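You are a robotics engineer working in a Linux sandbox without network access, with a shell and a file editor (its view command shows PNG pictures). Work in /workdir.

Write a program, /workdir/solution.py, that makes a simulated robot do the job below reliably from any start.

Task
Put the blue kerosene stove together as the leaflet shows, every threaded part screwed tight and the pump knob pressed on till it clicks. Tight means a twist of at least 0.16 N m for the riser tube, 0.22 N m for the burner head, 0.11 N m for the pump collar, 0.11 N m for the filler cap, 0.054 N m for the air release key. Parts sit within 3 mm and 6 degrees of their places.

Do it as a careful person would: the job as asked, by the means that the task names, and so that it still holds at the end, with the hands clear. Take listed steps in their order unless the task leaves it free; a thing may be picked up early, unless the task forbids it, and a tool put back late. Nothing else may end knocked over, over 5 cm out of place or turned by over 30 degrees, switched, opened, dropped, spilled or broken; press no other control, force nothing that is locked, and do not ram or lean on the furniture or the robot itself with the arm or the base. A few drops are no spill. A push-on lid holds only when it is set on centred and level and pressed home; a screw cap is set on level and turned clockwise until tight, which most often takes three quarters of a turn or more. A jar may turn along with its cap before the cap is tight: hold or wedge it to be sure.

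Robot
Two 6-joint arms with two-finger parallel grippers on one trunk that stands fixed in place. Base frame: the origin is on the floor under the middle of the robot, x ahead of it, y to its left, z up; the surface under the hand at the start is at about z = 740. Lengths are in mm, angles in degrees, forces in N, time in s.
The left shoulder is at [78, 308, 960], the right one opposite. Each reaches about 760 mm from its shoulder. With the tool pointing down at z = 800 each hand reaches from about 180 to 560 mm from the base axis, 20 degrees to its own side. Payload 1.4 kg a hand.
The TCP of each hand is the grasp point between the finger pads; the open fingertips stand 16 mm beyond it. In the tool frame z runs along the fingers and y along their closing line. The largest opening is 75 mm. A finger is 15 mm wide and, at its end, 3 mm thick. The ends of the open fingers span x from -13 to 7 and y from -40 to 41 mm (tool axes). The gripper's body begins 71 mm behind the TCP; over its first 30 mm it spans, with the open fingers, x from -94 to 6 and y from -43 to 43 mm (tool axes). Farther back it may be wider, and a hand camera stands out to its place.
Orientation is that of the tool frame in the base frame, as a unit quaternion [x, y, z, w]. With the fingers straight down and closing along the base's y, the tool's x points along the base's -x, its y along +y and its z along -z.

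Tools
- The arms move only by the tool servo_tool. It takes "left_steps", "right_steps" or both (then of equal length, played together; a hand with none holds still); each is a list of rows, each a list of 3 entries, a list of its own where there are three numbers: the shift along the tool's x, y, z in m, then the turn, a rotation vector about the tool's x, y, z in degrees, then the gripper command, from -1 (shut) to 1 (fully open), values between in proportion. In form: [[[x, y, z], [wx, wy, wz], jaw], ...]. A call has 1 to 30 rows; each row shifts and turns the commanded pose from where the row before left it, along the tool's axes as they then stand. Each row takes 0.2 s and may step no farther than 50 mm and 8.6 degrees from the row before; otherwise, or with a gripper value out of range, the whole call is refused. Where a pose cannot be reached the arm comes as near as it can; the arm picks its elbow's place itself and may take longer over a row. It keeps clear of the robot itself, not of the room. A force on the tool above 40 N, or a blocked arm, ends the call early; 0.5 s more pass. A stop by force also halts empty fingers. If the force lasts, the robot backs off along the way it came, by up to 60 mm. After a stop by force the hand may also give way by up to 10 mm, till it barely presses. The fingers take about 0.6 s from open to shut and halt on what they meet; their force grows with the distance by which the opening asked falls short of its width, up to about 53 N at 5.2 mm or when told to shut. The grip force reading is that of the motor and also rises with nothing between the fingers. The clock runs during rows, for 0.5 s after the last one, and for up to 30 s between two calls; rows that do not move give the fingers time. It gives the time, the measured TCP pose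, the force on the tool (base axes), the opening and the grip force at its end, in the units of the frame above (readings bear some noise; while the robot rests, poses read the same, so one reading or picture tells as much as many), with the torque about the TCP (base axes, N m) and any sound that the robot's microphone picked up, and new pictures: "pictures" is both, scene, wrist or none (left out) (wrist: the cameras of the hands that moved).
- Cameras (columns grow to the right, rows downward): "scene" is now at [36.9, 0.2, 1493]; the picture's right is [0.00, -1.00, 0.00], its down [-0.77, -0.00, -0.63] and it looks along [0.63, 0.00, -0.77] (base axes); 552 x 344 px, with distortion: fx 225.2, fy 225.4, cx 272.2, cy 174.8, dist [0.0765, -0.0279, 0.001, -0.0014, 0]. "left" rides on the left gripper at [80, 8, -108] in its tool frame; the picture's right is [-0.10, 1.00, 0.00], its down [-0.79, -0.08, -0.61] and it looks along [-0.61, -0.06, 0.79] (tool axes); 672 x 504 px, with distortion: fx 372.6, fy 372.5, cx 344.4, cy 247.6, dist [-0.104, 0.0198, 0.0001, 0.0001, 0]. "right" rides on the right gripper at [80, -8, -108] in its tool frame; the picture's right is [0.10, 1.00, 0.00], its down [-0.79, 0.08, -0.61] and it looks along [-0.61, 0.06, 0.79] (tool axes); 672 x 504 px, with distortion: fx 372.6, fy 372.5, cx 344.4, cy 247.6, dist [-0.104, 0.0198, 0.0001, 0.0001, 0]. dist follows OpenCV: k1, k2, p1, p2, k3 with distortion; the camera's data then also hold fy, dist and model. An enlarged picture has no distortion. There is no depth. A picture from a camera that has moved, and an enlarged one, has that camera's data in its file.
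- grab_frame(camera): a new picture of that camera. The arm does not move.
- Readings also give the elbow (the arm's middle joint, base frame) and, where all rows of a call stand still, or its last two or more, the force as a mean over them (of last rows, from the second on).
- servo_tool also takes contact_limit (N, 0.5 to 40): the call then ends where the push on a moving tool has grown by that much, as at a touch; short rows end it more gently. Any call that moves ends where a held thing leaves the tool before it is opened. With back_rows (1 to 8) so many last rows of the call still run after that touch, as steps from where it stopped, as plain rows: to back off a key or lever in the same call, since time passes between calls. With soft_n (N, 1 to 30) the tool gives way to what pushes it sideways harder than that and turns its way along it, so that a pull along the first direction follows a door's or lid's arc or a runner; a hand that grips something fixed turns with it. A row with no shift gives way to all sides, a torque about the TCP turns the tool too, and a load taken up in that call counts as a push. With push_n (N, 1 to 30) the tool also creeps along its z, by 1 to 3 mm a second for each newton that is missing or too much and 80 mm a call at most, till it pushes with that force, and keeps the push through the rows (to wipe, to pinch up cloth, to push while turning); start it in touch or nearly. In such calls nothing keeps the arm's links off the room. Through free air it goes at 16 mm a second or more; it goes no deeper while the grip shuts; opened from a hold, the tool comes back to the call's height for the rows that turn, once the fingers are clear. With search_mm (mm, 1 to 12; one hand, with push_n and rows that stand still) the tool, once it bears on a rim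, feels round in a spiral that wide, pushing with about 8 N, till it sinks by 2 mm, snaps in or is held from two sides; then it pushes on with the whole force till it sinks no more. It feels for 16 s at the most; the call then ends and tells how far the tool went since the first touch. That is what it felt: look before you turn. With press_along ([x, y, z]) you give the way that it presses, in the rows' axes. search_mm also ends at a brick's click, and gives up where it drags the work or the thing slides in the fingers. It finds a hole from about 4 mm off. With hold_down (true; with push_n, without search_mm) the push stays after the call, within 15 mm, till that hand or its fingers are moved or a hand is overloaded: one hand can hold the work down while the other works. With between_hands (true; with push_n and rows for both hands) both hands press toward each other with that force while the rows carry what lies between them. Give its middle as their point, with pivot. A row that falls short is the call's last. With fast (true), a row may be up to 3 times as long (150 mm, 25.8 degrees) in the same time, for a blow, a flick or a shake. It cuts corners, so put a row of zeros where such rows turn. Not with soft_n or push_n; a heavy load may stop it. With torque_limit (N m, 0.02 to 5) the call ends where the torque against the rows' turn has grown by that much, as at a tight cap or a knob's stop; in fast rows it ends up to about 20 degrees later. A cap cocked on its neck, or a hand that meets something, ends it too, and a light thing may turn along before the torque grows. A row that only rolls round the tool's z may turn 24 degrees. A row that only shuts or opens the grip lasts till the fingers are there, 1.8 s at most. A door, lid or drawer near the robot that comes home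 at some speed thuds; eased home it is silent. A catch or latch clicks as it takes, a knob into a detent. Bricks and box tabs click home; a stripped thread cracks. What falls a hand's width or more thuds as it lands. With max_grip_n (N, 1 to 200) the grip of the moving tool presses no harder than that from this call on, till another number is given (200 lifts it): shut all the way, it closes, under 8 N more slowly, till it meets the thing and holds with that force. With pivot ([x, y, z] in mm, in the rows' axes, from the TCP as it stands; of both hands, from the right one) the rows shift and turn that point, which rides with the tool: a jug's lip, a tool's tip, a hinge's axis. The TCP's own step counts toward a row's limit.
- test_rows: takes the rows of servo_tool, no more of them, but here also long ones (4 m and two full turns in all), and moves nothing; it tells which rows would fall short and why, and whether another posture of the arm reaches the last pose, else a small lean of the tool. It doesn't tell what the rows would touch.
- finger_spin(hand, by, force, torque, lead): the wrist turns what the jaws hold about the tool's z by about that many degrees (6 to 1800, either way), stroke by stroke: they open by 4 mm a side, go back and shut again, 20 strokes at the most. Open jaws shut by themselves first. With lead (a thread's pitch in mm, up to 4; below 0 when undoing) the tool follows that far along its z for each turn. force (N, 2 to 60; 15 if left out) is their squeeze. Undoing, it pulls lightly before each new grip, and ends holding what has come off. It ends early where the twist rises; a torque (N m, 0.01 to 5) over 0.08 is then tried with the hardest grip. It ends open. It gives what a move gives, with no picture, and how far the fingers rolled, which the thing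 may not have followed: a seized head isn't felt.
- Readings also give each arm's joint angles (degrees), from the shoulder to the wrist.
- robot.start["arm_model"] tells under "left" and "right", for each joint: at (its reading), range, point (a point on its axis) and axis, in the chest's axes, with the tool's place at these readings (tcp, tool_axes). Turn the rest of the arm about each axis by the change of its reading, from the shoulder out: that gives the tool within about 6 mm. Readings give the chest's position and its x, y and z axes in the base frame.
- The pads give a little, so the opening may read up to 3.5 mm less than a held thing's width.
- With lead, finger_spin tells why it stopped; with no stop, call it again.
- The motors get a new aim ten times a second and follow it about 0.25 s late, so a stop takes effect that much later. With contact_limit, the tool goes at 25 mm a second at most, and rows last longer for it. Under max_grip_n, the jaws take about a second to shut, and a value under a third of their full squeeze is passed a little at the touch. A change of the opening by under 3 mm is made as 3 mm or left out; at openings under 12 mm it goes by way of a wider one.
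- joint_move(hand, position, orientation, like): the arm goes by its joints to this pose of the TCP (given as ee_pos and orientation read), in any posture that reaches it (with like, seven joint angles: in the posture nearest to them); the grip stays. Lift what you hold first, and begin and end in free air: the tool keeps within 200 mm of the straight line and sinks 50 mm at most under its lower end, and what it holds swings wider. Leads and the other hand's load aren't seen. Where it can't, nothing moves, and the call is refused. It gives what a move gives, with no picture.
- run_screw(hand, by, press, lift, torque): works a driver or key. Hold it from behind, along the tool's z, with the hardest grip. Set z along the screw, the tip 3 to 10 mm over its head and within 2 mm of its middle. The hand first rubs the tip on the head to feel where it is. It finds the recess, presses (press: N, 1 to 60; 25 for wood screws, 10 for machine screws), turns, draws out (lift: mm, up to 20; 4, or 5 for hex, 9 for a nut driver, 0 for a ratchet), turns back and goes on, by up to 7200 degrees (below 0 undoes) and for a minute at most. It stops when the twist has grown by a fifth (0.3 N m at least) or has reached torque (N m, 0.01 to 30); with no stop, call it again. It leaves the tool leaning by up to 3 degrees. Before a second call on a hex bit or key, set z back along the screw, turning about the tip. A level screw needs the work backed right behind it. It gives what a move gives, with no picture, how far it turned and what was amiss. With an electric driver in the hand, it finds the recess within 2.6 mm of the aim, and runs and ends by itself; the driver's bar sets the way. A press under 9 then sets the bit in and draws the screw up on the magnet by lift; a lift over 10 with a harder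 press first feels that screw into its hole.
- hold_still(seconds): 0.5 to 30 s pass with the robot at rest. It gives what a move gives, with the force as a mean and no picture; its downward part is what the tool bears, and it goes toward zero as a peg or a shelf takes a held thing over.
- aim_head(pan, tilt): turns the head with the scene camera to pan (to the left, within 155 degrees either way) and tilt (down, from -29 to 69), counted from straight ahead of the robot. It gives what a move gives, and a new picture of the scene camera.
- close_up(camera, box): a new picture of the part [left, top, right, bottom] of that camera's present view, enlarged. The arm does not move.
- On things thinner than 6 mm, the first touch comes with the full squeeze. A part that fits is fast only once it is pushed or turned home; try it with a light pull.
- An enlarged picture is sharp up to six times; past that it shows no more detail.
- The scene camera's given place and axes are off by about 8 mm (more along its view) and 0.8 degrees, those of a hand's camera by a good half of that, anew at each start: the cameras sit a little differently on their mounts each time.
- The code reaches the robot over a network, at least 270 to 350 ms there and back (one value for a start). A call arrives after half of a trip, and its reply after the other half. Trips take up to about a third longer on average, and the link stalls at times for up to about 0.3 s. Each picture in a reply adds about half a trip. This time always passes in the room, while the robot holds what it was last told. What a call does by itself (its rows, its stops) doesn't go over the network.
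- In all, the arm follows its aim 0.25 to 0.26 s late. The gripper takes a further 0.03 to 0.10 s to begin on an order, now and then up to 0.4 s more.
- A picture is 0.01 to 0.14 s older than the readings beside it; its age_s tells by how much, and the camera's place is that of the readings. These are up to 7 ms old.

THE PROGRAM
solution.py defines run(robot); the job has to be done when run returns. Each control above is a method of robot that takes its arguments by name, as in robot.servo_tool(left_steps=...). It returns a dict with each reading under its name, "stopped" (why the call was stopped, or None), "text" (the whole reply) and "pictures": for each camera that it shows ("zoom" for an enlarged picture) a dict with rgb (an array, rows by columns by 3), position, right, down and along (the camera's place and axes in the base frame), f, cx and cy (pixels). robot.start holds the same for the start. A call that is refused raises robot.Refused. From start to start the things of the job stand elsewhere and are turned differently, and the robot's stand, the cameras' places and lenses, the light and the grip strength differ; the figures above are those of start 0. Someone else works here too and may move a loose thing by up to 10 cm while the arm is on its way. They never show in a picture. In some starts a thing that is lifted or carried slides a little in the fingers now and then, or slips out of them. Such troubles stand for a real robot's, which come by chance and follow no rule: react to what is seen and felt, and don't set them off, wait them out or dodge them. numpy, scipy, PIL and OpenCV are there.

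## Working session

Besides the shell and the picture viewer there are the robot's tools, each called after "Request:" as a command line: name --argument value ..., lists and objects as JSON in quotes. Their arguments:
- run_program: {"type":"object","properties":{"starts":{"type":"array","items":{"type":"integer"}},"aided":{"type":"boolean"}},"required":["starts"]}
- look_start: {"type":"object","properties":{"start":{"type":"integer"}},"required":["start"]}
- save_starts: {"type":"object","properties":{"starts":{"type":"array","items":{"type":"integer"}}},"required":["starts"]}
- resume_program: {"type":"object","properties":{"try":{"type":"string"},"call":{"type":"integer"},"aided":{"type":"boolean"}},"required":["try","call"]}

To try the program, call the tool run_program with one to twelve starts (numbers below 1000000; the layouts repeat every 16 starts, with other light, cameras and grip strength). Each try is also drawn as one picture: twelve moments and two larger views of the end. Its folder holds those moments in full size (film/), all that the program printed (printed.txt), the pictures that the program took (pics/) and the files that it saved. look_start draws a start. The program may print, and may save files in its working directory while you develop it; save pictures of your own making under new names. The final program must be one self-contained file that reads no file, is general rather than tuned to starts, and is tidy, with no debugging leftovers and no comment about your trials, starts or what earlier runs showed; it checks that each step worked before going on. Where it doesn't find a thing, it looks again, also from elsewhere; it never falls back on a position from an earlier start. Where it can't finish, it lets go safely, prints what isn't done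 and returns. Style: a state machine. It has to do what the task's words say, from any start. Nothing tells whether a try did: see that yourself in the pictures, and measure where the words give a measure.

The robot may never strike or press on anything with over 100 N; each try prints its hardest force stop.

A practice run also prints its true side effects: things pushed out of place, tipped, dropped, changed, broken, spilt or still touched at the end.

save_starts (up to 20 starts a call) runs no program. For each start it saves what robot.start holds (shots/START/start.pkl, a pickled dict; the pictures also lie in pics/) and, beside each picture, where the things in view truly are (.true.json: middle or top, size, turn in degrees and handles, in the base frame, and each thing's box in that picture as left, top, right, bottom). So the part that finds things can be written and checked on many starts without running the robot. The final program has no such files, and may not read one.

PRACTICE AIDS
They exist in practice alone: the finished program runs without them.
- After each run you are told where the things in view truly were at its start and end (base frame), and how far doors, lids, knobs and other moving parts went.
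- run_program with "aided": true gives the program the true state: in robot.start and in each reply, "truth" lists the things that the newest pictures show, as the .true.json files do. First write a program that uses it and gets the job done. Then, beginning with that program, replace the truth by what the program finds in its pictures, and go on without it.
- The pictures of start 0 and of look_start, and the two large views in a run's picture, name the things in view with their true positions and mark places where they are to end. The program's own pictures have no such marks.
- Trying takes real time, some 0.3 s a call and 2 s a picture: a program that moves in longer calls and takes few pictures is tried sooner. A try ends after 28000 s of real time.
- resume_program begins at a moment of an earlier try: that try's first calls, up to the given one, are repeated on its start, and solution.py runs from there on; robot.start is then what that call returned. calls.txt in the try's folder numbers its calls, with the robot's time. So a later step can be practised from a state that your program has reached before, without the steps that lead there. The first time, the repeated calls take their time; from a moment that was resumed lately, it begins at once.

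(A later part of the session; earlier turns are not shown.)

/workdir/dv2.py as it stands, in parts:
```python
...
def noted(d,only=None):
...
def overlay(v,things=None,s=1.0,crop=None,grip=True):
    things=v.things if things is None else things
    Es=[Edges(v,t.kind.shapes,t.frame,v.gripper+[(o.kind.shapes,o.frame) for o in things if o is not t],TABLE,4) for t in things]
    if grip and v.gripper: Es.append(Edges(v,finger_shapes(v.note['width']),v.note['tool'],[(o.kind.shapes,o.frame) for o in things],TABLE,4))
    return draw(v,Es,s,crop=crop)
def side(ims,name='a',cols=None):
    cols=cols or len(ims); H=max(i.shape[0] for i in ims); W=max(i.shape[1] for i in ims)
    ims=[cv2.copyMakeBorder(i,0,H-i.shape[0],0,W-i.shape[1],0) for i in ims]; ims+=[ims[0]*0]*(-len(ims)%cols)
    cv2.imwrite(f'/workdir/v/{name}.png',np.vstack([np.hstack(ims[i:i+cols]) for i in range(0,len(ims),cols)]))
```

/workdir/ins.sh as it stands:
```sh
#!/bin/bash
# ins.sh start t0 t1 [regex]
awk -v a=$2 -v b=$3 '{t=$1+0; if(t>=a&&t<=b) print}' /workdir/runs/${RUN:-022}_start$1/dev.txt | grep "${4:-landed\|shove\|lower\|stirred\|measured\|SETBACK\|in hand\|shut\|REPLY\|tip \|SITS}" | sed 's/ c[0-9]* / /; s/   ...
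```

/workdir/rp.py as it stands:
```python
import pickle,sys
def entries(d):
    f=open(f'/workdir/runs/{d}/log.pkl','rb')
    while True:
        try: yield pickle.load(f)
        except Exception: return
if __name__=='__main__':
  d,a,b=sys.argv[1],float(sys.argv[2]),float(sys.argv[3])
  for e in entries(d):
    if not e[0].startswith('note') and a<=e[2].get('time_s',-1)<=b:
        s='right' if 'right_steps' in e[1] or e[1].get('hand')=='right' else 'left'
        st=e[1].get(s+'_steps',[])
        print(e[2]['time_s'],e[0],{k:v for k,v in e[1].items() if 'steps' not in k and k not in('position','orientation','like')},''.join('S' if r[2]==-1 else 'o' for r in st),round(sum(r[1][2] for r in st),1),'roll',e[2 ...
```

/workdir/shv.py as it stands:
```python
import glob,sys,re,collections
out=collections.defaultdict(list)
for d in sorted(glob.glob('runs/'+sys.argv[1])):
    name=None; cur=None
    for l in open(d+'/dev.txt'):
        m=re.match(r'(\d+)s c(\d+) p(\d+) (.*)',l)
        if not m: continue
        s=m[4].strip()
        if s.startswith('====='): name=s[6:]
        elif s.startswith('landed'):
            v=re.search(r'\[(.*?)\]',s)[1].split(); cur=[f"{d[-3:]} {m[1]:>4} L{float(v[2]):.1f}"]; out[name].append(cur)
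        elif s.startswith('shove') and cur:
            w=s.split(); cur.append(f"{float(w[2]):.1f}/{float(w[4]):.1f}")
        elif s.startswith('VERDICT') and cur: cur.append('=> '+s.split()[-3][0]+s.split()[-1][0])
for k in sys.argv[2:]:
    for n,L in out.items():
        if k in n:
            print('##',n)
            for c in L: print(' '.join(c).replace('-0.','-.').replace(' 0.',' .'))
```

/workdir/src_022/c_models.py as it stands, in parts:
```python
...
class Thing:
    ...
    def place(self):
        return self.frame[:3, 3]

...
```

```bash
cd /workdir; python3 tl.py '022_*' | cut -c1-1100; cat dv2.py tp.py
```

```text
400 151tank[316.6 42.5] put:innerbur put:fillecap put:pumpkno | 268 riser t | 386 cup t | 431 head t | 562 inner t | 632 outer t | 699 leg tt | 815 leg t | 880 leg t STOP 962[stand at 0.0 mm instead of 36.5] | 972 leg 972[leg is nowhere in sight] | 974 leg 974[leg is nowhere in sight] | 977 leg 977[leg is nowhere in sight] | 979 leg 979[leg is nowhere in sight] | 982 leg 982[leg is nowhere in sight] SKIP leg | 986 filler t | 1109 key t | 1288 plunger t | 1356 collar ttttt STOP | 1576 knob t <snap> 1640 

401 put:primicup put:risertub put:innerbur 249tank[323.6 49.6] STOP 295[stand at 0.0 mm instead of 41.4] put:fillecap | 332 riser t | 458 cup tt | 535 head tttttttt STOP 728[have lost burner head] 749[burner head is not on stove] 921[burner head is nowhere in sight] " 1194[burner head is nowhere in sight] " 1326 

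402 put:risertub 188tank[319.9 46.9] put:outerbur put:fillecap put:airrel put:pumpcol | 324 riser tttttttttttt 610[riser tube does not go in] ttt | 811 cup t | 866 head t | 1016 inner t | 1068 outer ttt | 1173 leg 1173 

403 put:risertub 191tank[320.5 38.2] STOP 239[stand at 0.0 mm instead of 41.4] put:fillecap | 280 riser STOP 305[stand at 0.0 mm instead of 25.4] " 405[stand at 0.0 mm instead of 25.4] " 444[stand at 0.0 mm instead of 25.4] " SKIP riser t | 469 leg 469[leg is out of reach] | 474 leg 474[leg is out of reach] | 479 leg 479[leg is out of reach] | 484 leg 484[leg is out of reach] | 489 leg 489[leg is out of reach] | 493 leg 493[leg is out of reach] | 498 leg 498[leg is out of reach] SKIP leg | 498 filler t | 610 key t | 761 plunger t | 886 collar tt | 1042 knob put:pumpkno t STOP t STOP tttttt STOP tttt 1594[pump knob does not go in] t <snap> 1639 

404 142tank[315.4 45.1] put:outerbur put:fillecap put:pumpcol | 266 riser t | 387 cup t | 443 head t | 572 inner t | 636 outer t | 705 leg tt | 843 leg t | 904 leg t | 968 ring t | 1023 filler t | 1200 key t | 1339 plunger t | 1409 collar tt | 1549 knob t <snap> 1619 

405 put:risertub 179tank[318.4 39.0] 257tank[319.2 40.4] 332tank[319.6 40.8] 415tank[320.0 40.9] put:fillecap put:airrel put:pumpcol put:pumpkno | 551 riser t 582 

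407 put:burnehea put:risertub 220tank[322.8 40.3] put:outerbur put:fillecap put:pumpkno | 339 riser ttttttttt | 652 cup t | 723 head t | 912 inner t | 974 outer t | 1038 leg t | 1106 leg t | 1172 leg t | 1266 ring tt | 1325 filler t | 1446 key t | 1596 plunger t | 1665 collar tt | 1807 knob t <snap> 1875 

409 STOP 94[stand at 0.0 mm instead of 50] 188tank[315.9 44.3] put:fillecap put:pumpkno | 272 riser ttttttttt | 597 cup <thud> 665[stand at 0.0 mm instead of 50] tttt | 873 head t | 1029 inner t | 1097 outer 1107[outer burner cap is not where it w] 1285[outer burner cap is nowhere in sig] " 1546[outer burner cap is nowhere in sig] " 1816[outer burner cap is nowhere in sig] " SKIP outer b | 1952 leg STOP 1970[stand at 0.0 mm instead of 36.5] | 1977 leg t STOP tt 2114[leg does not show in fingers] 2114[seat of leg is out of reach] " 2114[seat of leg is out of reach] " 2114[seat of leg is out of reach] <thud> put:leg[41 SKIP leg | 2134 filler tt | 2274 key 2284[air release key is not where it wa] " 2374[air release key is not where it wa] " 2468[air release key is not where it wa] CUT 2516 

411 put:primicup put:risertub 216tank[321.9 39.6] put:outerbur put:fillecap put:airrel | 328 riser tt | 479 cup t | 535 head t | 685 inner t | 786 outer ttt | 888 leg t | 949 leg t | 1012 leg t | 1074 ring t | 1179 filler tttt | 1375 key t | 1518 plunger t | 1596 collar tt | 1750 knob t <snap> 1823 

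412 156tank[319.1 42.0] put:risertub put:fillecap put:pumpkno | 279 riser t | 400 cup t | 457 head t | 613 inner t | 675 outer 697 

413 put:risertub 191tank[315.5 40.6] put:fillecap put:airrel | 272 riser tt | 409 cup ttt 478[priming cup does not slide down] tttt | 561 head t | 728 inner t | 820 outer t | 883 leg tttttttttttt 1144[leg does not go in] t | 1173 leg tttttttt | 1456 leg t 1519[leg does not slide down] tttttttt 1727[leg does not slide down] tttttttttttt 2004[leg does not go in] tttttttttttt 2282[leg does not go in] tttttttttt CUT 2502 

414 put:risertub put:outerbur put:innerbur 249tank[322.1 39.7] put:fillecap | 307 riser STOP 330[stand at 6.5 mm instead of 25.4] t | 489 cup put:primicup ttt 603[priming cup does not slide down] t 657[priming cup is not on stove] 664 

from dv import *
from k_fitting import *
import pickle,glob
KINDS={k.name:k for k in list(globals().values()) if isinstance(k,Kind)}
def loadd(d):
    out=[]
    with open(glob.glob(f'/workdir/runs/{d}')[0]+'/log.pkl','rb') as f:
        while True:
            try: out.append(pickle.load(f))
            except EOFError: return out
def noted(d,only=None):
    "views with the notes that follow them, by picture number"
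    out={}; last=None; state=None
    for n,k,r in loadd(d):
        if 'truth' in r: state=r
        for c,p in r.get('pictures',{}).items(): last=p
        if n=='note:view' and (only is None or last['n'] in only):
            v=View(rgb(last)); v.frame=k['frame']; v.note=k; v.state=state; v.n=last['n']
            v.gripper=[(gripper_shapes(k['width']),k['tool'])] if k.get('tool') is not None else []
            v.things=[Thing(KINDS[a],b) for a,b in k['things']]; out[last['n']]=v
    return out
def overlay(v,things=None,s=1.0,crop=None,grip=True):
    things=v.things if things is None else things
    Es=[Edges(v,t.kind.shapes,t.frame,v.gripper+[(o.kind.shapes,o.frame) for o in things if o is not t],TABLE,4) for t in things]
    if grip and v.gripper: Es.append(Edges(v,finger_shapes(v.note['width']),v.note['tool'],[(o.kind.shapes,o.frame) for o in things],TABLE,4))
    return draw(v,Es,s,crop=crop)
def side(ims,name='a',cols=None):
    cols=cols or len(ims); H=max(i.shape[0] for i in ims); W=max(i.shape[1] for i in ims)
    ims=[cv2.copyMakeBorder(i,0,H-i.shape[0],0,W-i.shape[1],0) for i in ims]; ims+=[ims[0]*0]*(-len(ims)%cols)
    cv2.imwrite(f'/workdir/v/{name}.png',np.vstack([np.hstack(ims[i:i+cols]) for i in range(0,len(ims),cols)]))
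import sys; sys.path[:0]=['/workdir','/workdir/src']
from i_plans import *
import pickle,json,glob,time
KINDS={k.name:k for k in list(globals().values()) if isinstance(k,Kind)}
class R: pass
def world(n):
    r=R(); r.start=pickle.load(open(f'/workdir/shots/{n}/start.pkl','rb'))
    tr={}
    for f in glob.glob(f'/workdir/shots/{n}/pics/*.true.json'):
        for t in json.load(open(f))['things']: tr[t['name']]=t
    b=Bench(r); L=Hand(r,'left',b); Rr=Hand(r,'right',b)
    t=tr['stove tank']; b.tank=Tank(b.belief,standing([*(vec(*t['centre'])-68.3*toward(t['yaw']))[:2],t['yaw']]))
    t=tr['stove leg rack']; b.rack=Thing(RACK,flat_pose(vec(*t['centre'][:2],740)-12.4*toward(t['yaw']+90),t['yaw']))
    b.legs=[Thing(LEG,l,b.rack) for l in RACK_LEGS]; b.parts[PLUNGER]=Thing(PLUNGER,RACK_PLUNGER,b.rack)
    for k in LOOSE_KINDS:
        if k.name in tr: t=tr[k.name]; b.parts[k]=Thing(k,flat_pose((*t['centre'][:2],740),t['yaw']))
    return b,L,Rr
if __name__=='__main__':
  for n in range(16):
    b,L,Rr=world(n); t=time.time(); p=haul_plan(b,L,Rr)
    if not p: print(n,'NONE',b.tank.place,b.rack.place); continue
    h,way=p; e=h.at(1)
    print(n,len(b.parts),b.tank.place[:2],e[:2,3],round(yaw_of(e)),h.bow,round(h.gap_to(b.rack)),[p.kind.name[-6:] for p in way],[(round(yaw_of(g@pose(rotation=TOOL_DOWN))),round(180-lean_of(g))) for g in h.grips.values()],round(time.time()-t,1))
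```

```bash
cd /workdir; python3 shv.py '022_*' riser head cup key knob | cut -c1-150 | head -150
```

```text
## riser tube
400  299 L8.9 5.3/-.4 5.8/-.5 6.0/-.6 6.5/-.5 => TT
401  371 L9.3 .2/-.2 .7/-.2 4.1/-2.4 => TT
402  360 L8.6 2.7/-.6 3.9/-.5 4.2/-.6 4.6/-.6 => FF
402  375 L8.3 .3/-.5 .5/-.5 4.0/-.5 4.4/-.4 => FF
402  395 L9.6 -.3/-1.3 -.1/-1.4 .4/-1.3 2.1/-1.0 39.2/2.8
402  422 L8.8 .3/-.1 2.5/-.2 2.9/-.2 3.6/0.0 => FF
402  440 L8.4 .5/0.1 4.8/-.1 5.1/-.0 5.6/0.0 => FF
402  459 L8.5 .1/-.1 .8/-.0 5.2/-.0 5.8/-.0 => FF
402  477 L9.6 3.2/-.6 3.4/-.7 4.0/-.6 4.3/-.6 => FF
402  504 L8.6 .6/-.1 1.1/0.0 2.0/0.1 4.1/0.5 => FF
402  523 L9.4 6.5/-.1 7.0/0.0 7.5/0.0 8.9/0.3 => FF
402  549 L9.0 1.8/-.1 2.1/-.1 2.8/-.3 3.4/-.1 => FF
402  572 L8.2 .6/-.1 6.3/0.1 6.5/0.1 7.0/0.2 => FF
402  603 L11.3 7.9/-.3 13.0/-.4
402  629 L10.7 2.8/-1.8 3.0/-1.9 3.2/-1.9 3.6/-1.8 => FF
402  655 L11.0 7.6/-.6 8.1/-.6 8.5/-.5 9.5/-.3 => FF
402  679 L9.5 3.9/-.3 4.1/-.3 4.3/-.3 4.7/-.3 => TT
404  300 L8.9 .4/-.1 .8/0.0 4.9/-1.5 5.3/-1.6 => TT
407  375 L8.4 .4/-.0 2.6/-.2 2.9/-.1 3.2/-.1 => FF
407  395 L8.2 .6/-.1 .9/0.1 4.9/-.1 5.2/-.1 => FF
407  415 L8.7 .2/-.1 .4/-.1 3.3/-.2 3.7/-.2 => FF
407  443 L7.8 .7/0.1 3.2/-.1 3.5/-.1 4.1/-.0 => FF
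407  463 L7.7 .4/-.2 5.1/-.2 5.4/-.2 5.8/-.3 => FF
407  484 L7.9 .6/-.1 1.3/-.1 5.2/-.6 5.6/-.5 => FF
407  506 L7.6 .3/-.0 4.6/-.3 4.8/-.4 5.2/-.3 => FF
407  535 L8.3 .5/0.1 .3/-.0 .7/0.2 7.6/1.0 => FF
407  556 L8.2 .4/-.1 .6/-.1 1.2/-.1 5.7/-.2 => TT
409  300 L9.6 .7/-.1 1.3/-.1 5.6/-.2 5.9/-.2 => FF
409  323 L9.4 .3/0.0 1.2/0.0 5.8/-.2 6.2/-.3 => FF
409  343 L10.6 -.2/-.9 -.1/-.9 .1/-.8 1.3/-.7 11.6/0.7
409  368 L9.0 2.9/-.1 3.2/-.2 3.5/-.4 4.0/-.4 => FF
409  384 L9.2 .1/0.0 .3/0.1 5.3/-.1 5.7/-.2 => FF
409  404 L9.6 .0/-.3 .2/-.2 .9/-.2 6.9/-.3 => FF
409  424 L9.2 3.2/-.2 3.3/-.2 3.7/-.1 3.9/-.1 => FF
409  450 L9.2 .1/-.0 .1/-.1 .1/-.1 1.3/0.1 2.7/0.1 => FF
409  474 L12.1 1.5/-3.1 => TF
411  364 L8.7 .6/0.0 .9/-.1 1.4/-.1 3.1/-.0 => FF
411  386 L8.8 .6/0.0 1.0/0.0 6.2/-.1 6.4/-.1 => TT
412  308 L9.0 .6/-.1 3.7/-1.6 4.1/-1.7 4.7/-2.1 => TT
413  303 L8.2 .2/0.1 .1/0.1 3.8/0.0 4.2/0.0 => FF
413  321 L9.7 1.9/-1.2 2.1/-1.4 2.6/-1.5 3.0/-1.4 => TT
414  404 L8.0 .2/-.0 .4/0.1 4.2/-2.0 => TT
## burner head
400  464 L7.7 1.1/-.4 1.7/-.3 2.8/-.2 3.6/-.2 => TT
401  573 L6.8 .1/-.1 .6/-.1 .8/-.5 1.2/-.3 13.1/-1.0
401  598 L8.1 .1/-.0 .2/-.2 .4/-.1 1.2/-.2 24.4/-2.1
401  618 L8.4 .1/-.7 .6/-.5 1.0/-.5 2.2/-.4 => FF
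401  649 L-1.0 => FF
401  664 L-.3 => FF
401  677 L-.7 => FF
401  690 L0.9 => FF
401  713 L0.6 => TF
402  907 L6.7 .5/-.4 1.9/-.3 2.3/-.2 6.4/-2.0 => TT
404  478 L9.1 .7/-.1 1.4/-.2 6.1/-2.6 => TT
407  779 L6.3 .6/-.5 1.0/-.3 4.0/-1.7 6.0/-1.9 => TT
409  918 L7.4 .3/-.2 .8/-.2 1.1/-.2 2.0/-.3 5.1/-.6 => TT
411  581 L7.6 .5/-.1 .9/-.2 1.4/-.2 4.6/-.5 => TT
412  495 L7.3 .7/-.1 1.1/0.0 3.4/-.2 4.0/-.3 => TT
413  604 L7.2 .9/-.6 2.3/-.4 3.3/-.7 4.7/-.8 => TT
## priming cup
400  419 L11.6 .3/-.2 2.9/-2.6 => TT
401  497 L11.6 .4/0.0 4.3/-1.7 4.5/-1.8 5.0/-1.7 => FF
401  519 L11.2 .0/-.3 4.5/-1.7 4.9/-1.9 5.3/-2.1 => TT
402  852 L12.0 1.2/-1.7 1.7/-9.6 => TT
404  427 L9.5 5.3/-.5 5.5/-.7 5.8/-.8 6.5/-.6 => TT
407  700 L4.7 => TT
409  754 L7.5 6.0/-.7 13.2/-1.4
409  770 L7.7 6.9/-1.2 11.7/-2.7
409  828 L8.8 4.3/-.5 9.2/-1.1 17.4/-2.2
409  854 L11.8 .5/-.0 4.4/-.4 4.9/-.9 5.4/-1.0 => TT
411  519 L11.0 .1/0.0 .4/0.1 4.1/-.5 4.5/-.5 => TT
412  440 L10.3 9.0/-4.6 => TF
413  447 L8.2 7.7/-2.0 12.9/-2.6
413  459 L11.1 7.2/-1.6 13.4/-2.6
413  470 L10.7 5.6/-3.3 => TF
413  494 L7.9 8.2/-3.2 => FF
413  507 L7.5 6.0/-1.2 13.4/-1.9
413  521 L8.7 5.8/-3.8 => FF
413  548 L9.8 2.0/-3.8 => TT
414  556 L9.3 7.3/-.7 12.4/-1.1
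414  574 L8.3 6.1/-1.8 11.8/-3.2
414  593 L5.2 => TF
414  625 L7.0 6.0/-3.8 => TF
## air release key
400 1157 L4.7 1.3/0.2 1.7/0.2 2.7/0.2 6.5/0.0 => TT
403  654 L5.3 .6/-.7 1.1/-.6 2.1/-.5 5.8/-.5 => TT
404 1237 L4.5 .3/-.2 .6/-.2 .8/-.2 1.9/-.2 7.4/-.4 => TT
407 1493 L5.2 .3/0.0 .7/0.0 1.2/0.1 6.7/-.0 => TT
411 1418 L3.6 .1/-.1 .3/-.0 1.0/0.2 6.7/0.0 => TT
## pump knob
400 1615 L6.2 .3/-.2 .5/-.2 1.1/-.1 6.9/0.1 => TF
403 1118 L2.7 => TF
403 1154 L2.3 => TF
403 1190 L-.3 => TF
403 1225 L5.3 2.0/-.3 2.8/-.2 7.5/-.5 8.0/-.5 => TT
403 1311 L4.8 2.3/-.6 3.0/-.1 3.6/-.2 4.4/-.0 => TT
403 1352 L4.7 1.8/-.4 2.5/-.2 3.1/-.4 3.8/-.2 => TT
403 1392 L5.0 2.4/-.9 2.8/-.9 3.9/-.7 8.5/-1.0 => TT
403 1437 L4.9 3.2/0.3 3.7/0.5 4.9/0.8 5.4/0.5 => TT
403 1479 L5.3 .5/-.3 2.0/-.1 2.8/-.0 3.5/0.2 => FF
403 1504 L3.5 3.6/-2.5 => TT
403 1540 L6.9 1.3/-.5 1.6/-.8 2.7/-.7 4.1/-1.1 => FF
403 1571 L6.2 5.0/-2.2 => TT
403 1611 L6.3 1.4/-.9 3.2/-.6 3.8/-.6 7.4/-1.2 => TT
404 1592 L6.6 .3/0.0 .5/-.0 1.0/0.1 8.2/1.1 => TT
407 1847 L5.8 1.0/0.0 1.5/-.1 2.0/0.0 7.0/0.1 => TT
411 1797 L5.2 1.1/0.2 1.5/0.2 2.6/0.1 7.4/0.1 => TT
```

```bash
cd /workdir; W=170 ./ins.sh 409 1090 1130 . | head -20; W=170 ./ins.sh 409 2270 2290 . | head; W=170 ./ins.sh 409 2360 2380 . | head; cat trk.py; python3 trk.py 022_start409 'outer burner cap' 'air release key' | cut -c1-200 | head -20
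```

```text
1097s p62 STATE check
1097s p64 sight tank 5 [-.27 -1.3 5.6 1.6 .05 -.49] .91 736
1097s p64 SITS inner burner cap [.47 .07 2.6 -.55 .43 3.9] .99 71 (T [1.3 .17] 118 137 75 2)
1097s p64 STATE tick_off
1097s p64 STATE fetch
1097s p64 ===== outer burner cap
1107s p65 refresh ((er cap .06 None) (se key .89 7) (collar .92 3))
1107s p65 SETBACK Trouble('the outer burner cap is not where it was')
1107s p65 STATE recover
1111s p65 STATE fetch
1111s p65 ===== outer burner cap
1111s p65 STATE search
2274s p236 STATE check
2274s p238 sight tank 11 [.33 -8.2 16.9 -3.4 -7.5 -.73] .84 653
2274s p238 SITS filler cap [-.36 -.04 .99 -.81 -.51 -3.8] .84 169 (T [171.2 -30.6] 106 136 -43 7)
2274s p238 STATE tick_off
2274s p238 STATE fetch
2274s p238 ===== air release key
2284s p239 refresh ((p knob .27 None) (se key .11 None))
2284s p239 SETBACK Trouble('the air release key is not where it was')
2284s p239 STATE recover
2288s p239 STATE fetch
2374s p261 refresh ((collar .87 11) (se key .46 None))
2374s p261 SETBACK Trouble('the air release key is not where it was')
2374s p261 STATE recover
2378s p261 STATE fetch
2378s p261 ===== air release key
2378s p261 STATE search
"changes of the true poses: python3 trk.py run [name]"
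import sys,numpy as np
from rp import entries
last={}
for e in entries(sys.argv[1]):
    if e[0].startswith('note'): continue
    for t in e[2].get('truth',[]):
        if t['name']=='stove leg' or (len(sys.argv)>2 and not any(a in t['name'] for a in sys.argv[2:])): continue
        v=np.r_[t['centre'],t['tilt'],t['yaw']*(t['name']=='stove tank')]
        if t['name'] not in last or abs(v-last[t['name']]).max()>2.5:
            if t['foot_top_z'][0]<743: print(e[2].get('time_s'),t['name'],t['centre'],t['yaw'],t['tilt'],'R',e[2].get('right_ee_pos'))
            last[t['name']]=v
0.0 outer burner cap [579.0, -263.0, 754.0] -92.0 0 R [242.4, -484.3, 990.2]
0.0 air release key [468.0, -268.0, 751.0] -86.0 0 R [242.4, -484.3, 990.2]
1106.7 air release key [465.0, -274.0, 751.0] -76.0 0 R [581.2, -269.2, 828.4]
2043.6 outer burner cap [578.0, -269.0, 754.0] -104.0 0 R [245.4, -466.5, 984.5]
2267.8 air release key [462.0, -277.0, 751.0] -60.0 0 R [410.7, -143.5, 863.9]
```

```bash
cd /workdir; cat > /tmp/a.py <<'E'
import sys; sys.path[:0]=['/workdir','/workdir/src']
from dv2 import *
V=noted('022_start409',[2,3,65,67,68,239])
side([overlay(V[n]) for n in (3,65,68,239)],'a',2)
for n in (3,65): print([(t.kind.name[-9:],t.place.round()) for t in V[n].things])
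E
python3 /tmp/a.py; W=200 ./ins.sh 409 0 1110 'refresh' | head -30
```

```text
80s p17 refresh ((r tube .95 8) (ng cup .92 6))
158s p20 refresh ()
163s p21 refresh ()
168s p22 refresh ((er cap .99 11) (r head .94 16))
178s p23 refresh ((er cap .96 8) (se key .88 6))
184s p24 refresh ()
188s p25 refresh ((se key .88 7) (r tube .96 3) (r head .93 5))
218s p26 refresh ((er cap .80 5))
253s p27 refresh ((p knob .73 7) (er cap .95 6))
276s p28 refresh ((er cap .99 3) (er cap .97 2) (r tube .96 9))
647s p42 refresh ((ng cup .66 5))
714s p48 refresh ((se key .92 6) (r head .97 7) (ng cup .93 6))
881s p55 refresh ((p knob .77 12) (er cap .90 6) (se key .92 3) (er cap .94 0) (r head .93 3))
1041s p60 refresh ((er cap .97 3) (er cap .96 3) (se key .95 2) (collar .91 8))
1107s p65 refresh ((er cap .06 None) (se key .89 7) (collar .92 3))Traceback (most recent call last):
  File "/tmp/a.py", line 4, in <module>
    side([overlay(V[n]) for n in (3,65,68,239)],'a',2)
                  ~^^^
KeyError: 3
```

View /workdir/v/a.png

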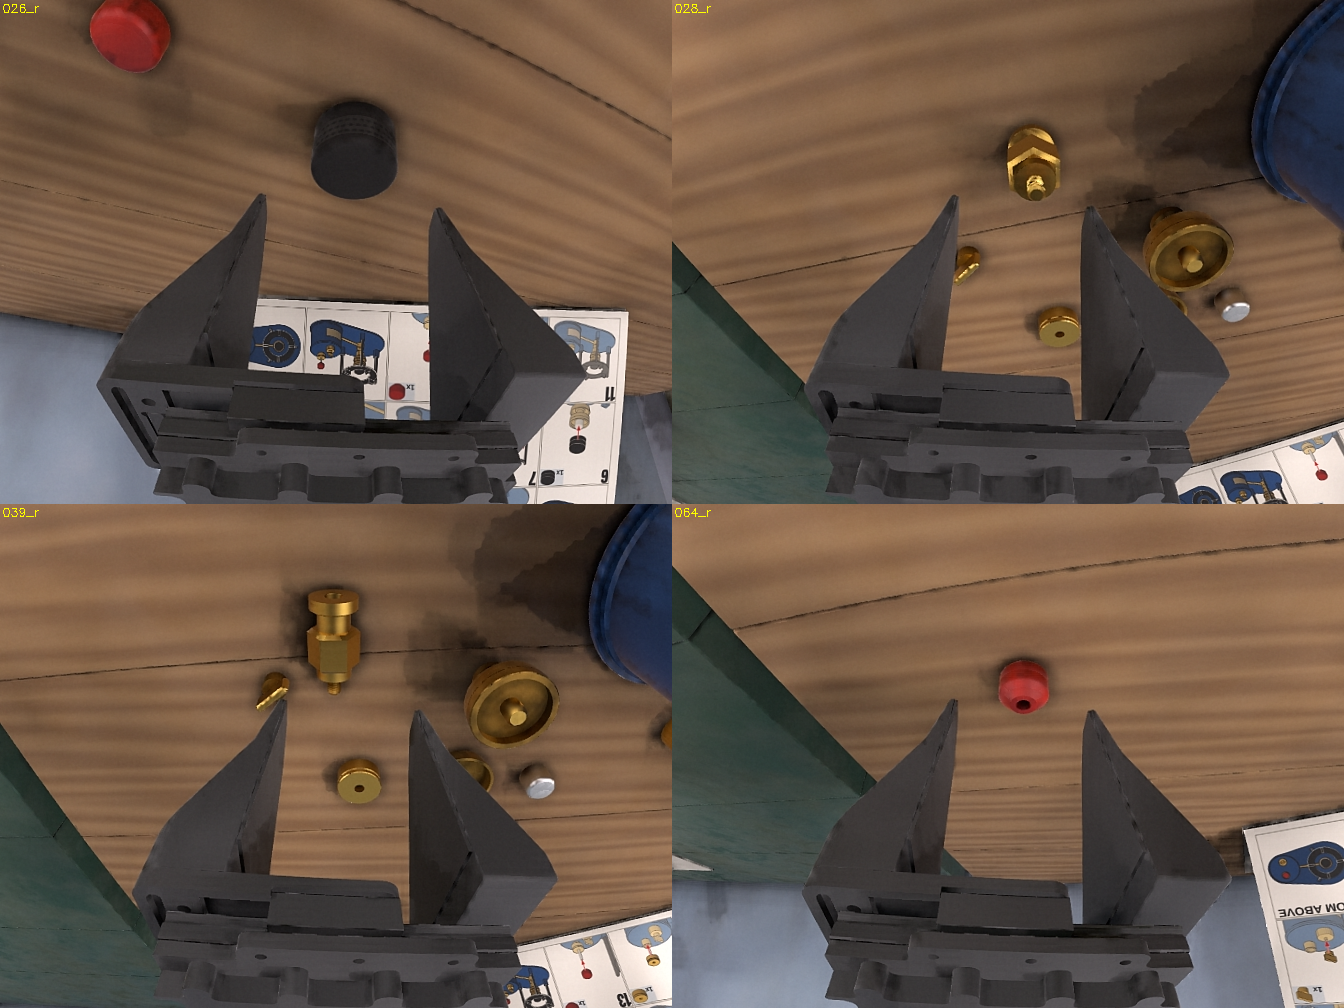

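```bash
cd /workdir; cat > /tmp/a.py <<'E'
import sys; sys.path[:0]=['/workdir','/workdir/src']
from dv2 import *
V=noted('022_start409',[60,65,67,68,239])
side([overlay(V[n]) for n in (60,65,68,239)],'a',2)
for n in (60,65): print([(t.kind.name[-9:],t.place.round()) for t in V[n].things])
E
python3 /tmp/a.py
```

```text
[('tank', array([316.,  49., 740.])), ('rack', array([440., 339., 740.])), ('leg', array([441., 314., 749.])), ('leg', array([439., 364., 749.])), ('leg', array([436., 414., 749.])), ('p plunger', array([444., 264., 750.])), ('pot ring', array([606., 289., 740.])), ('pump knob', array([ 492., -452.,  740.])), ('urner cap', array([ 579., -261.,  740.])), ('urner cap', array([ 525., -216.,  740.])), ('lease key', array([ 467., -267.,  740.])), ('mp collar', array([ 525., -350.,  740.])), ('iller cap', array([453., -89., 740.])), ('iser tube', array([316.,  49., 770.])), ('rner head', array([316.,  49., 818.])), ('iming cup', array([316.,  49., 815.]))]
[('tank', array([316.,  50., 740.])), ('rack', array([440., 339., 740.])), ('leg', array([441., 314., 749.])), ('leg', array([439., 364., 749.])), ('leg', array([436., 414., 749.])), ('p plunger', array([444., 264., 750.])), ('pot ring', array([606., 289., 740.])), ('pump knob', array([ 492., -452.,  740.])), ('urner cap', array([ 581., -260.,  740.])), ('urner cap', array([316.,  50., 852.])), ('lease key', array([ 467., -264.,  740.])), ('mp collar', array([ 531., -354.,  740.])), ('iller cap', array([453., -89., 740.])), ('iser tube', array([316.,  50., 770.])), ('rner head', array([316.,  50., 818.])), ('iming cup', array([316.,  50., 815.]))]
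```

View /workdir/v/a.png

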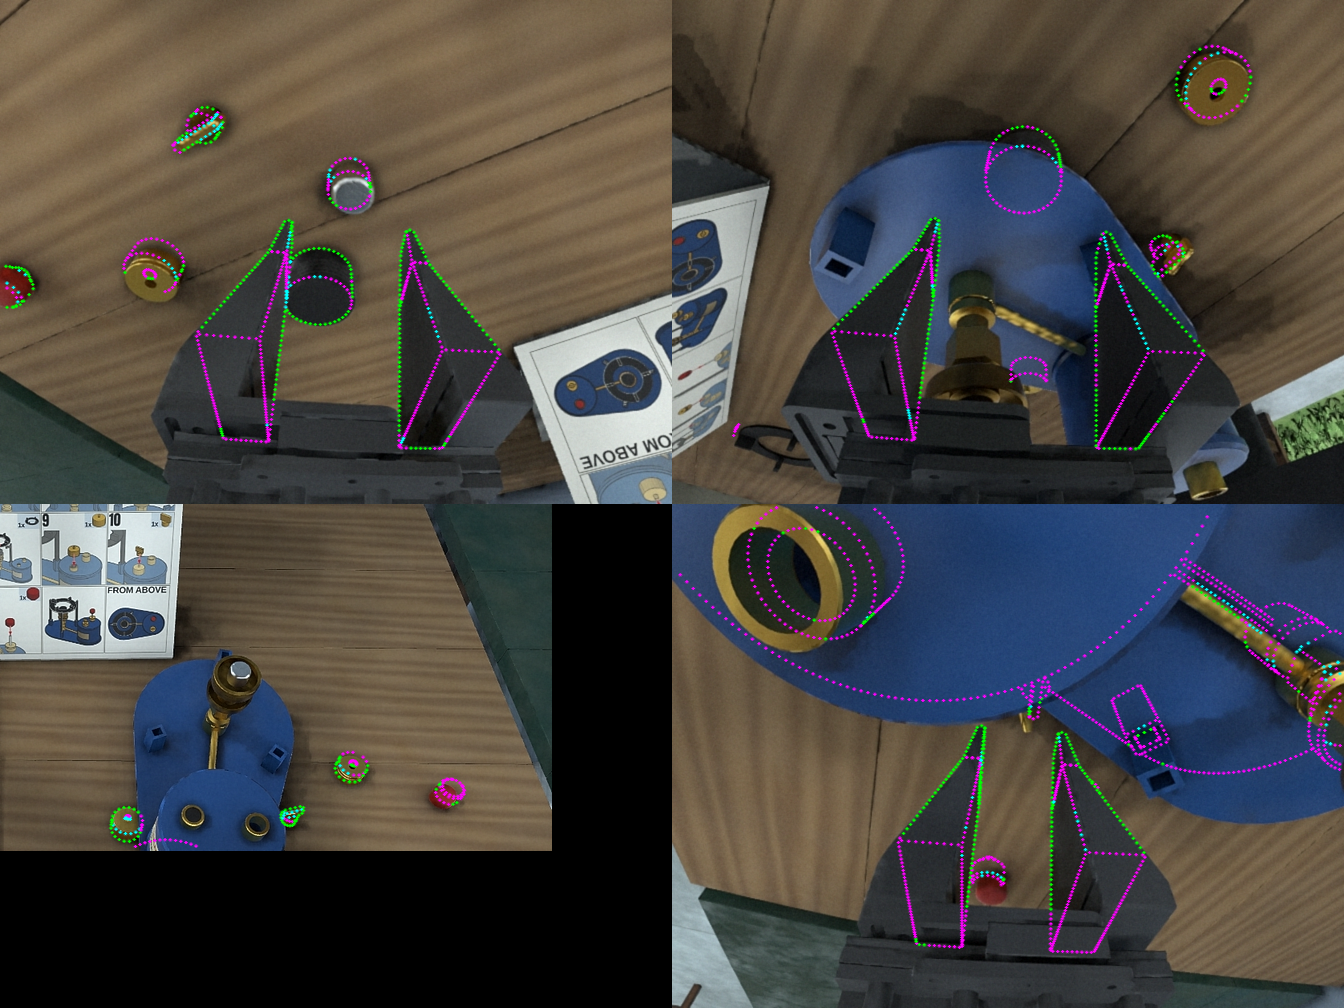

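```bash
cd /workdir; cat rp.py | head -30; cat > /tmp/a.py <<'E'
import sys; sys.path[:0]=['/workdir','/workdir/src']
from rp import entries
import numpy as np
for e in entries('022_start409'):
    if e[0].startswith('note'): continue
    r=e[2]; t=r.get('time_s',0)
    if 1060<t<1115:
        T={x['name']:x for x in r.get('truth',[])}
        k=T.get('stove tank',{}); c=T.get('inner burner cap',{})
        print(t,e[0],len(e[1].get('right_steps',[])),'R',r.get('right_ee_pos'),r.get('right_grip_width'),'F',r.get('right_wrist_force'),'tank',k.get('centre'),k.get('yaw'),k.get('tilt'),k.get('foot_top_z'),'cap',c.get('foot_top_z'),r.get('stopped'),r.get('heard'))
E
python3 /tmp/a.py; W=170 ./ins.sh 409 1029 1098 . | tail -22
```

```text
import pickle,sys
def entries(d):
    f=open(f'/workdir/runs/{d}/log.pkl','rb')
    while True:
        try: yield pickle.load(f)
        except Exception: return
if __name__=='__main__':
  d,a,b=sys.argv[1],float(sys.argv[2]),float(sys.argv[3])
  for e in entries(d):
    if not e[0].startswith('note') and a<=e[2].get('time_s',-1)<=b:
        s='right' if 'right_steps' in e[1] or e[1].get('hand')=='right' else 'left'
        st=e[1].get(s+'_steps',[])
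        print(e[2]['time_s'],e[0],{k:v for k,v in e[1].items() if 'steps' not in k and k not in('position','orientation','like')},''.join('S' if r[2]==-1 else 'o' for r in st),round(sum(r[1][2] for r in st),1),'roll',e[2].get(s+'_joint angles',[0])[-1],'w',e[2].get(s+'_grip_width'),e[2].get(s+'_grip_force'),'F',e[2].get(s+'_wrist_force'),e[2].get('heard') or '',(e[2].get('stopped') or '')[:70])
1061.9 servo_tool 16 R [316.6, 47.9, 907.4] 20.2 F [5.6, 7.8, 1.0] tank [326.0, -19.0, 801.0] -89.0 0 [740.0, 862.0] cap [886.0, 908.0] None None
1067.9 servo_tool 4 R [319.0, 47.5, 890.7] 20.2 F [-1.3, -0.8, 1.3] tank [326.0, -19.0, 801.0] -89.0 0 [740.0, 862.0] cap [871.0, 893.0] None None
1070.3 servo_tool 6 R [319.9, 47.6, 891.3] 20.2 F [-3.3, -2.8, -1.2] tank [326.0, -19.0, 801.0] -89.0 0 [740.0, 862.0] cap [871.0, 893.0] None None
1072.7 servo_tool 6 R [321.8, 46.8, 891.7] 20.2 F [1.0, 0.4, 0.1] tank [326.0, -19.0, 801.0] -89.0 0 [740.0, 862.0] cap [871.0, 893.0] None None
1075.0 servo_tool 6 R [322.6, 47.7, 891.4] 20.2 F [-1.1, -1.4, -1.1] tank [326.0, -19.0, 801.0] -89.0 0 [740.0, 862.0] cap [871.0, 893.0] None None
1077.4 servo_tool 6 R [322.2, 47.2, 891.6] 20.2 F [-0.6, 0.4, -0.5] tank [326.0, -19.0, 801.0] -89.0 0 [740.0, 862.0] cap [871.0, 893.0] None None
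1079.4 servo_tool 4 R [320.8, 46.0, 879.2] 20.2 F [-4.2, -3.7, 1.0] tank [326.0, -19.0, 801.0] -89.0 0 [740.0, 862.0] cap [860.0, 881.0] None None
1081.7 servo_tool 5 R [322.6, 48.7, 875.0] 20.2 F [-1.5, -1.4, 0.9] tank [326.0, -19.0, 801.0] -89.0 0 [740.0, 862.0] cap [855.0, 877.0] None None
1083.9 servo_tool 5 R [322.4, 49.4, 870.0] 20.2 F [-5.4, -5.3, 0.5] tank [326.0, -19.0, 801.0] -89.0 0 [740.0, 862.0] cap [852.0, 870.0] None None
1085.6 servo_tool 2 R [323.1, 50.2, 871.3] 20.2 F [7.5, 10.4, 2.1] tank [326.0, -19.0, 801.0] -89.0 0 [740.0, 862.0] cap [852.0, 871.0] None None
1087.6 servo_tool 3 R [322.6, 49.7, 871.0] 31.4 F [-0.5, -0.6, -0.8] tank [326.0, -19.0, 801.0] -89.0 0 [740.0, 862.0] cap [852.0, 870.0] None None
1090.0 servo_tool 6 R [321.9, 44.4, 880.2] 32.2 F [-9.8, -13.4, -12.6] tank [326.0, -21.0, 805.0] -89.0 2 [739.0, 872.0] cap [858.0, 877.0] None None
1096.6 servo_tool 2 R [322.3, 44.2, 880.3] 32.8 F [-5.9, -8.8, -11.0] tank [326.0, -21.0, 805.0] -89.0 2 [739.0, 872.0] cap [858.0, 877.0] None None
1106.7 servo_tool 18 R [581.2, -269.2, 828.4] 67.8 F [-12.9, -2.7, 0.0] tank [496.0, -184.0, 819.0] 171.0 8 [733.0, 906.0] cap [877.0, 899.0] None None
1109.5 servo_tool 0 R [581.4, -269.0, 828.4] 67.8 F [-13.3, -2.6, 0.1] tank [496.0, -184.0, 819.0] 171.0 8 [733.0, 906.0] cap [877.0, 899.0] None None
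1110.8 servo_tool 1 R [581.5, -268.9, 828.4] 67.8 F [-13.0, -2.0, -0.6] tank [496.0, -184.0, 819.0] 171.0 8 [733.0, 906.0] cap [877.0, 899.0] None None
1056s p60 STATE insert
1056s p60 tip 6 0 [-.59 -.81 0] [52.8 42.3 67.8 63.7 2.1 -5.1] (-120 90)
1062s p62 in hand [.99 .18 -1.7 -.19 -.71 -.01] .82 28
1062s p62 sight tank 5 [2 1.8 .55 -.13 .09 -.45] .93 557
1062s p62 measured [-5.6 -.57 36.4] 7.5 20.2 (T [.19 -5.8] 146 168 75 9)
1062s p62 try 0
1070s p62 wrist [-.17 -.49] 8.6
1073s p62 wrist [-.08 .16] 8.9
1075s p62 wrist [.21 .17] 8.7
1077s p62 wrist [.03 .15] 8.9
1079s p62 landed [-1.9 -2.5 9.1] 5.6 20.2 (T [2.3 -1.8] 120 141 75 7)
1082s p62 shove 1 3.1 .09 -4.3 (T [.29 .19] 115 137 75 8)
1084s p62 lower 2 2.5 [-1 -.48 -.71] .60 20.2 (T [-.71 .20] 112 130 75 1)
1084s p62 VERDICT inner burner cap True truly True
1086s p62 lower 0 1.5 [.40 .83 .23] .15 20.2 (T [-.71 .20] 112 131 75 2)
1086s p62 STATE release
1097s p62 STATE check
1097s p64 sight tank 5 [-.27 -1.3 5.6 1.6 .05 -.49] .91 736
1097s p64 SITS inner burner cap [.47 .07 2.6 -.55 .43 3.9] .99 71 (T [1.3 .17] 118 137 75 2)
1097s p64 STATE tick_off
1097s p64 STATE fetch
1097s p64 ===== outer burner cap
```

```bash
cd /workdir; cat > tankmv.py <<'E'
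"moves of the tank after the haul, and openings that fell short: python3 tankmv.py glob"
import sys,glob,re; sys.path[:0]=['/workdir','/workdir/src']
from rp import entries
import numpy as np
for d in sorted(glob.glob('/workdir/runs/'+sys.argv[1])):
    marks=[(int(l.split('s')[0]),l.split('===== ')[1].strip()) for l in open(d+'/dev.txt') if '=====' in l]
    if not marks: continue
    last=None; out=[]
    for e in entries(d.split('/')[-1]):
        if e[0].startswith('note'): continue
        r=e[2]; t=r.get('time_s',0)
        if t<marks[0][0]: continue
        what=[m for m in marks if m[0]<=t][-1][1][-6:]
        for s in('left','right'):
            st=e[1].get(s+'_steps')
            if st and st[-1][2]>-1 and len(st)>2 and r[s+'_grip_width']<37.5*(st[-1][2]+1)-2.5: out.append(f"{t:.0f}:{what} open {r[s+'_grip_width']}<{37.5*(st[-1][2]+1):.0f}")
        k=next((x for x in r.get('truth',[]) if x['name']=='stove tank'),None)
        if not k: continue
        v=np.r_[k['centre'],k['yaw'],k['tilt']]
        if last is None: last=v
        if abs(v-last).max()>2.5: out.append(f'{t:.0f}:{what}{(v-last).round().astype(int)}'); last=v
    print(d[-3:],' '.join(out[:12]))
E
python3 tankmv.py '022_*' | cut -c1-500; python3 slips.py '022_*' | cut -c1-220
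```

```text
400 628:er cap open 31.7<35 1473:collar[ 3  1  0 -1  0]
401 
402 
403 
404 632:er cap open 32.0<35
405 
407 
409 1088:er cap open 31.4<35 1090:er cap open 32.2<35 1090:er cap[ 2  0  4 -1  2] 1107:er cap[ 170 -163   14  260    6] 2044:leg[12 -3 -2  4 -1] 2182:er cap[ 3  4 -3  0  0] 2187:er cap[ 4  4 -2 -1  3] 2189:er cap[-5 -6  4  1 -3] 2268:er cap[-4 -6 -1 -5  0] 2270:er cap[-3 -4  1  0  0]
411 780:er cap open 32.3<35
412 
413 
414 
022_start400 960.9 left dt 2.2 moved [ 5.  4. 43.] ('stove leg', [309.0, 109.0, 827.0], ([314.0, 107.0, 827.0], [749.0, 904.0], 1))
022_start400 1568.7 right dt 187.7 moved [-180.  201.  117.] ('pump collar', [526.0, -306.0, 748.0], ([338.0, -122.0, 859.0], [851.0, 866.0], 0))
   022_start400 grips 19 t 1647.4
022_start401 294.2 right dt 2.5 moved [-22.  -2.  35.] ('outer burner cap', [623.0, -232.0, 754.0], ([604.0, -233.0, 754.0], [740.0, 768.0], 0))
022_start401 726.5 right dt 174.1 moved [-60. 341. 106.] ('burner head', [380.0, -266.0, 763.0], ([334.0, 62.0, 842.0], [801.0, 882.0], 51))
   022_start401 grips 10 t None
   022_start402 grips 12 t None
022_start403 237.9 right dt 5.1 moved [ -61. -185.   60.] ('outer burner cap', [614.0, -203.0, 754.0], ([593.0, -218.0, 754.0], [740.0, 768.0], 180))
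022_start403 303.6 right dt 2.8 moved [ 3. -0. 65.] ('riser tube', [335.0, -315.0, 769.0], ([377.0, -332.0, 753.0], [739.0, 766.0], 91))
   022_start403 grips 12 t 1646.4
   022_start404 grips 19 t 1625.5
   022_start405 grips 14 t 583.9
   022_start407 grips 21 t 1881.4
022_start409 93.1 right dt 2.6 moved [ 1. -1. 46.] ('priming cup', [356.0, -140.0, 747.0], ([357.0, -139.0, 746.0], [740.0, 753.0], 0))
022_start409 663.2 right dt 5.9 moved [  36. -125.   90.] ('priming cup', [319.0, -206.0, 747.0], ([334.0, -276.0, 746.0], [740.0, 753.0], 0))
022_start409 1968.0 left dt 2.7 moved [-0. -0. 38.] ('stove leg', [453.0, 320.0, 827.0], ([454.0, 321.0, 827.0], [749.0, 904.0], 2))
   022_start409 grips 13 t 2515.9
   022_start411 grips 21 t 1829.7
   022_start412 grips 10 t None
   022_start413 grips 13 t 2502.1
022_start414 328.6 right dt 2.6 moved [-3.  2. 52.] ('riser tube', [298.0, -403.0, 769.0], ([293.0, -401.0, 785.0], [756.0, 814.0], 1))
   022_start414 grips 10 t None
```

```bash
cd /workdir; W=120 ./ins.sh 402 340 690 'landed\|lower\|measured\|in hand\|shove 4\|shove 1\.' | cut -d' ' -f1,3- | head -90
```

```text
345s in hand [-.19 -.12 .27 .04 1.1 -1.1] .98 199
345s measured [-7.5 .97 22.0] 4.5 24.7 (T [.45 -9.2] 51 110 -13 5)
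360s landed [-1.3 -2.5 8.6] 6.2 24.7 (T [4.3 -2.1] 37 98 -14 7)
362s shove 1 2.7 .79 -.61 (T [2.3 -1.2] 36 97 -14 7)
367s shove 4.5 4.6 2 -.59 (T [2.3 -1.2] 36 97 -14 7)
369s lower 3 2.5 [.26 2.4 8.2] .90 24.7 (T [-1.7 .78] 39 96 -15 1)
375s landed [-3 -1.2 8.3] 6 24.7 (T [4.3 -3.1] 37 97 -15 6)
377s shove 1 .27 .07 -.51 (T [4.3 -3.1] 37 97 -15 6)
383s shove 4.5 4.4 .49 -.43 (T [1.3 -1.2] 36 97 -15 6)
385s lower 3 2.5 [-.28 2.5 8.1] .82 24.7 (T [-1.7 .78] 39 96 -15 1)
395s landed [-1.3 -2.8 9.6] 6.3 24.7 (T [6.3 -2.1] 38 99 -15 6)
397s shove 1 -.26 -.03 -1.3 (T [6.3 -2.1] 37 97 -15 6)
402s shove 4.5 2.1 .10 -1 (T [5.3 -1.1] 37 98 -15 6)
408s in hand [.14 -.11 .10 .02 1.8 -.78] .97 205
408s measured [1.7 -2.2 24.4] 5.3 24.7 (T [4.3 -.12] 53 113 -15 5)
422s landed [-2.1 -.89 8.8] 5.6 24.7 (T [2.4 -4.2] 37 97 -15 6)
424s shove 1 .35 .05 -.10 (T [2.4 -4.2] 37 97 -15 6)
430s shove 4.5 3.6 -.03 .01 (T [1.3 -2.2] 37 97 -15 6)
432s lower 3 2.5 [.25 3.2 8.7] 1.3 24.7 (T [-2.7 .76] 39 97 -15 1)
440s landed [-1.7 -3.3 8.4] 6.1 24.7 (T [5.4 -4.1] 37 97 -15 6)
441s shove 1 .50 .40 .11 (T [5.4 -4.1] 37 97 -15 6)
447s shove 4.5 5.6 .35 0 (T [2.3 -1.2] 36 97 -15 7)
449s lower 3 2.5 [1.6 2.5 8.6] 1 24.7 (T [-1.7 1.8] 39 96 -15 1)
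459s landed [-2.6 -2.7 8.5] 5.8 24.7 (T [4.4 -4.1] 37 97 -15 6)
461s shove 1 .09 .09 -.06 (T [4.4 -4.1] 37 97 -15 6)
467s shove 4.5 5.8 .17 -.01 (T [1.3 -1.2] 37 97 -15 7)
469s lower 3 2.5 [.49 2.6 8.6] 1.3 24.7 (T [-1.7 .78] 39 97 -16 1)
477s landed [-.43 -1.6 9.6] 6.1 24.7 (T [3.3 -3.1] 38 98 -15 6)
479s shove 1 3.2 .06 -.56 (T [1.3 -1.2] 37 98 -15 7)
484s shove 4.5 4.3 .37 -.58 (T [1.3 -1.2] 37 97 -15 7)
486s lower 3 2.5 [2.2 2.8 8.5] 1.1 24.7 (T [-1.8 2.8] 39 96 -15 1)
490s in hand [.34 -.11 -.09 .09 2.2 -.49] .96 198
490s measured [1.7 -1.2 24.8] 5.5 24.7 (T [3.3 -.13] 53 113 -15 6)
504s landed [-3.7 -.95 8.6] 6 24.7 (T [2.4 -6.2] 37 97 -15 6)
506s shove 1 .57 .28 -.10 (T [2.4 -6.2] 38 97 -15 6)
511s shove 4.5 4.1 .65 .50 (T [.38 -5.2] 38 98 -15 7)
513s lower 3 2.5 [1.5 5.9 8.6] 1.7 24.7 (T [-5.7 .71] 39 97 -15 2)
523s landed [-.12 -3.4 9.4] 6 24.7 (T [5.3 -3.1] 38 99 -14 6)
525s shove 1 6.5 -.24 -.06 (T [.29 -.19] 38 99 -14 8)
532s shove 4.5 8.9 .14 .32 (T [-.72 .80] 38 99 -14 8)
534s lower 3 2.5 [3.9 3.7 8.2] 1.1 24.7 (T [-3.8 2.7] 39 96 -15 1)
549s landed [-1.2 -.26 9.0] 5.8 24.7 (T [2.4 -4.2] 38 98 -15 6)
551s shove 1 1.8 -.16 -.13 (T [.33 -2.2] 38 98 -15 6)
557s shove 4.5 3.4 .32 -.10 (T [.33 -2.2] 37 98 -15 6)
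560s lower 3 2.5 [1.9 4.3 8.4] 1.4 24.7 (T [-3.7 1.7] 39 97 -15 2)
572s landed [-2.8 -3.8 8.2] 6 24.7 (T [5.4 -5.1] 37 97 -15 6)
574s shove 1 .57 .21 -.07 (T [5.4 -5.1] 37 97 -15 6)
581s shove 4.5 7 .62 .17 (T [1.3 -2.2] 37 97 -15 7)
583s lower 3 2.5 [3 4.5 8.3] 1.3 24.7 (T [-3.7 1.7] 39 97 -15 1)
587s in hand [.41 -.11 -.19 .10 2.5 -.41] .97 202
587s measured [-.28 .43 29.1] 5.9 24.7 (T [1.3 -2.2] 57 117 -15 6)
603s landed [-.82 -1.6 11.3] 6.1 24.7 (T [3.3 -3.1] 40 100 -15 6)
605s shove 1 7.9 .23 -.28 (T [-2.7 .76] 39 100 -15 8)
613s in hand [.01 0 .03 .01 .06 .06] .95 194
613s measured [-1.7 -1.9 28.2] 5.8 24.7 (T [4.4 -4.1] 56 117 -15 6)
629s landed [-.82 -1.7 10.7] 6.4 24.7 (T [3.3 -3.1] 38 99 -15 7)
632s shove 1 2.8 .06 -1.8 (T [1.3 -2.2] 36 97 -15 7)
638s shove 4.5 3.6 .61 -1.8 (T [1.3 -2.2] 36 97 -15 7)
641s lower 3 2.5 [2.7 3.5 9.2] 1.2 24.7 (T [-3.7 1.7] 39 97 -15 1)
655s landed [-2.5 -1.2 11.0] 5.8 24.7 (T [3.4 -5.1] 39 99 -15 6)
657s shove 1 7.6 -.01 -.56 (T [-2.7 -.24] 38 99 -15 8)
664s shove 4.5 9.5 .76 -.33 (T [-3.7 -.26] 38 99 -15 8)
667s lower 3 2.5 [1.1 4.7 9.0] 1.2 24.7 (T [-4.7 .73] 39 97 -15 1)
679s landed [-.77 -2.7 9.5] 5.9 24.7 (T [4.3 -3.1] 37 98 -15 6)
681s shove 1 3.9 -.35 -.27 (T [1.3 -1.2] 37 98 -15 7)
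688s shove 4.5 4.7 .48 -.28 (T [1.3 -1.2] 37 98 -15 7)
```

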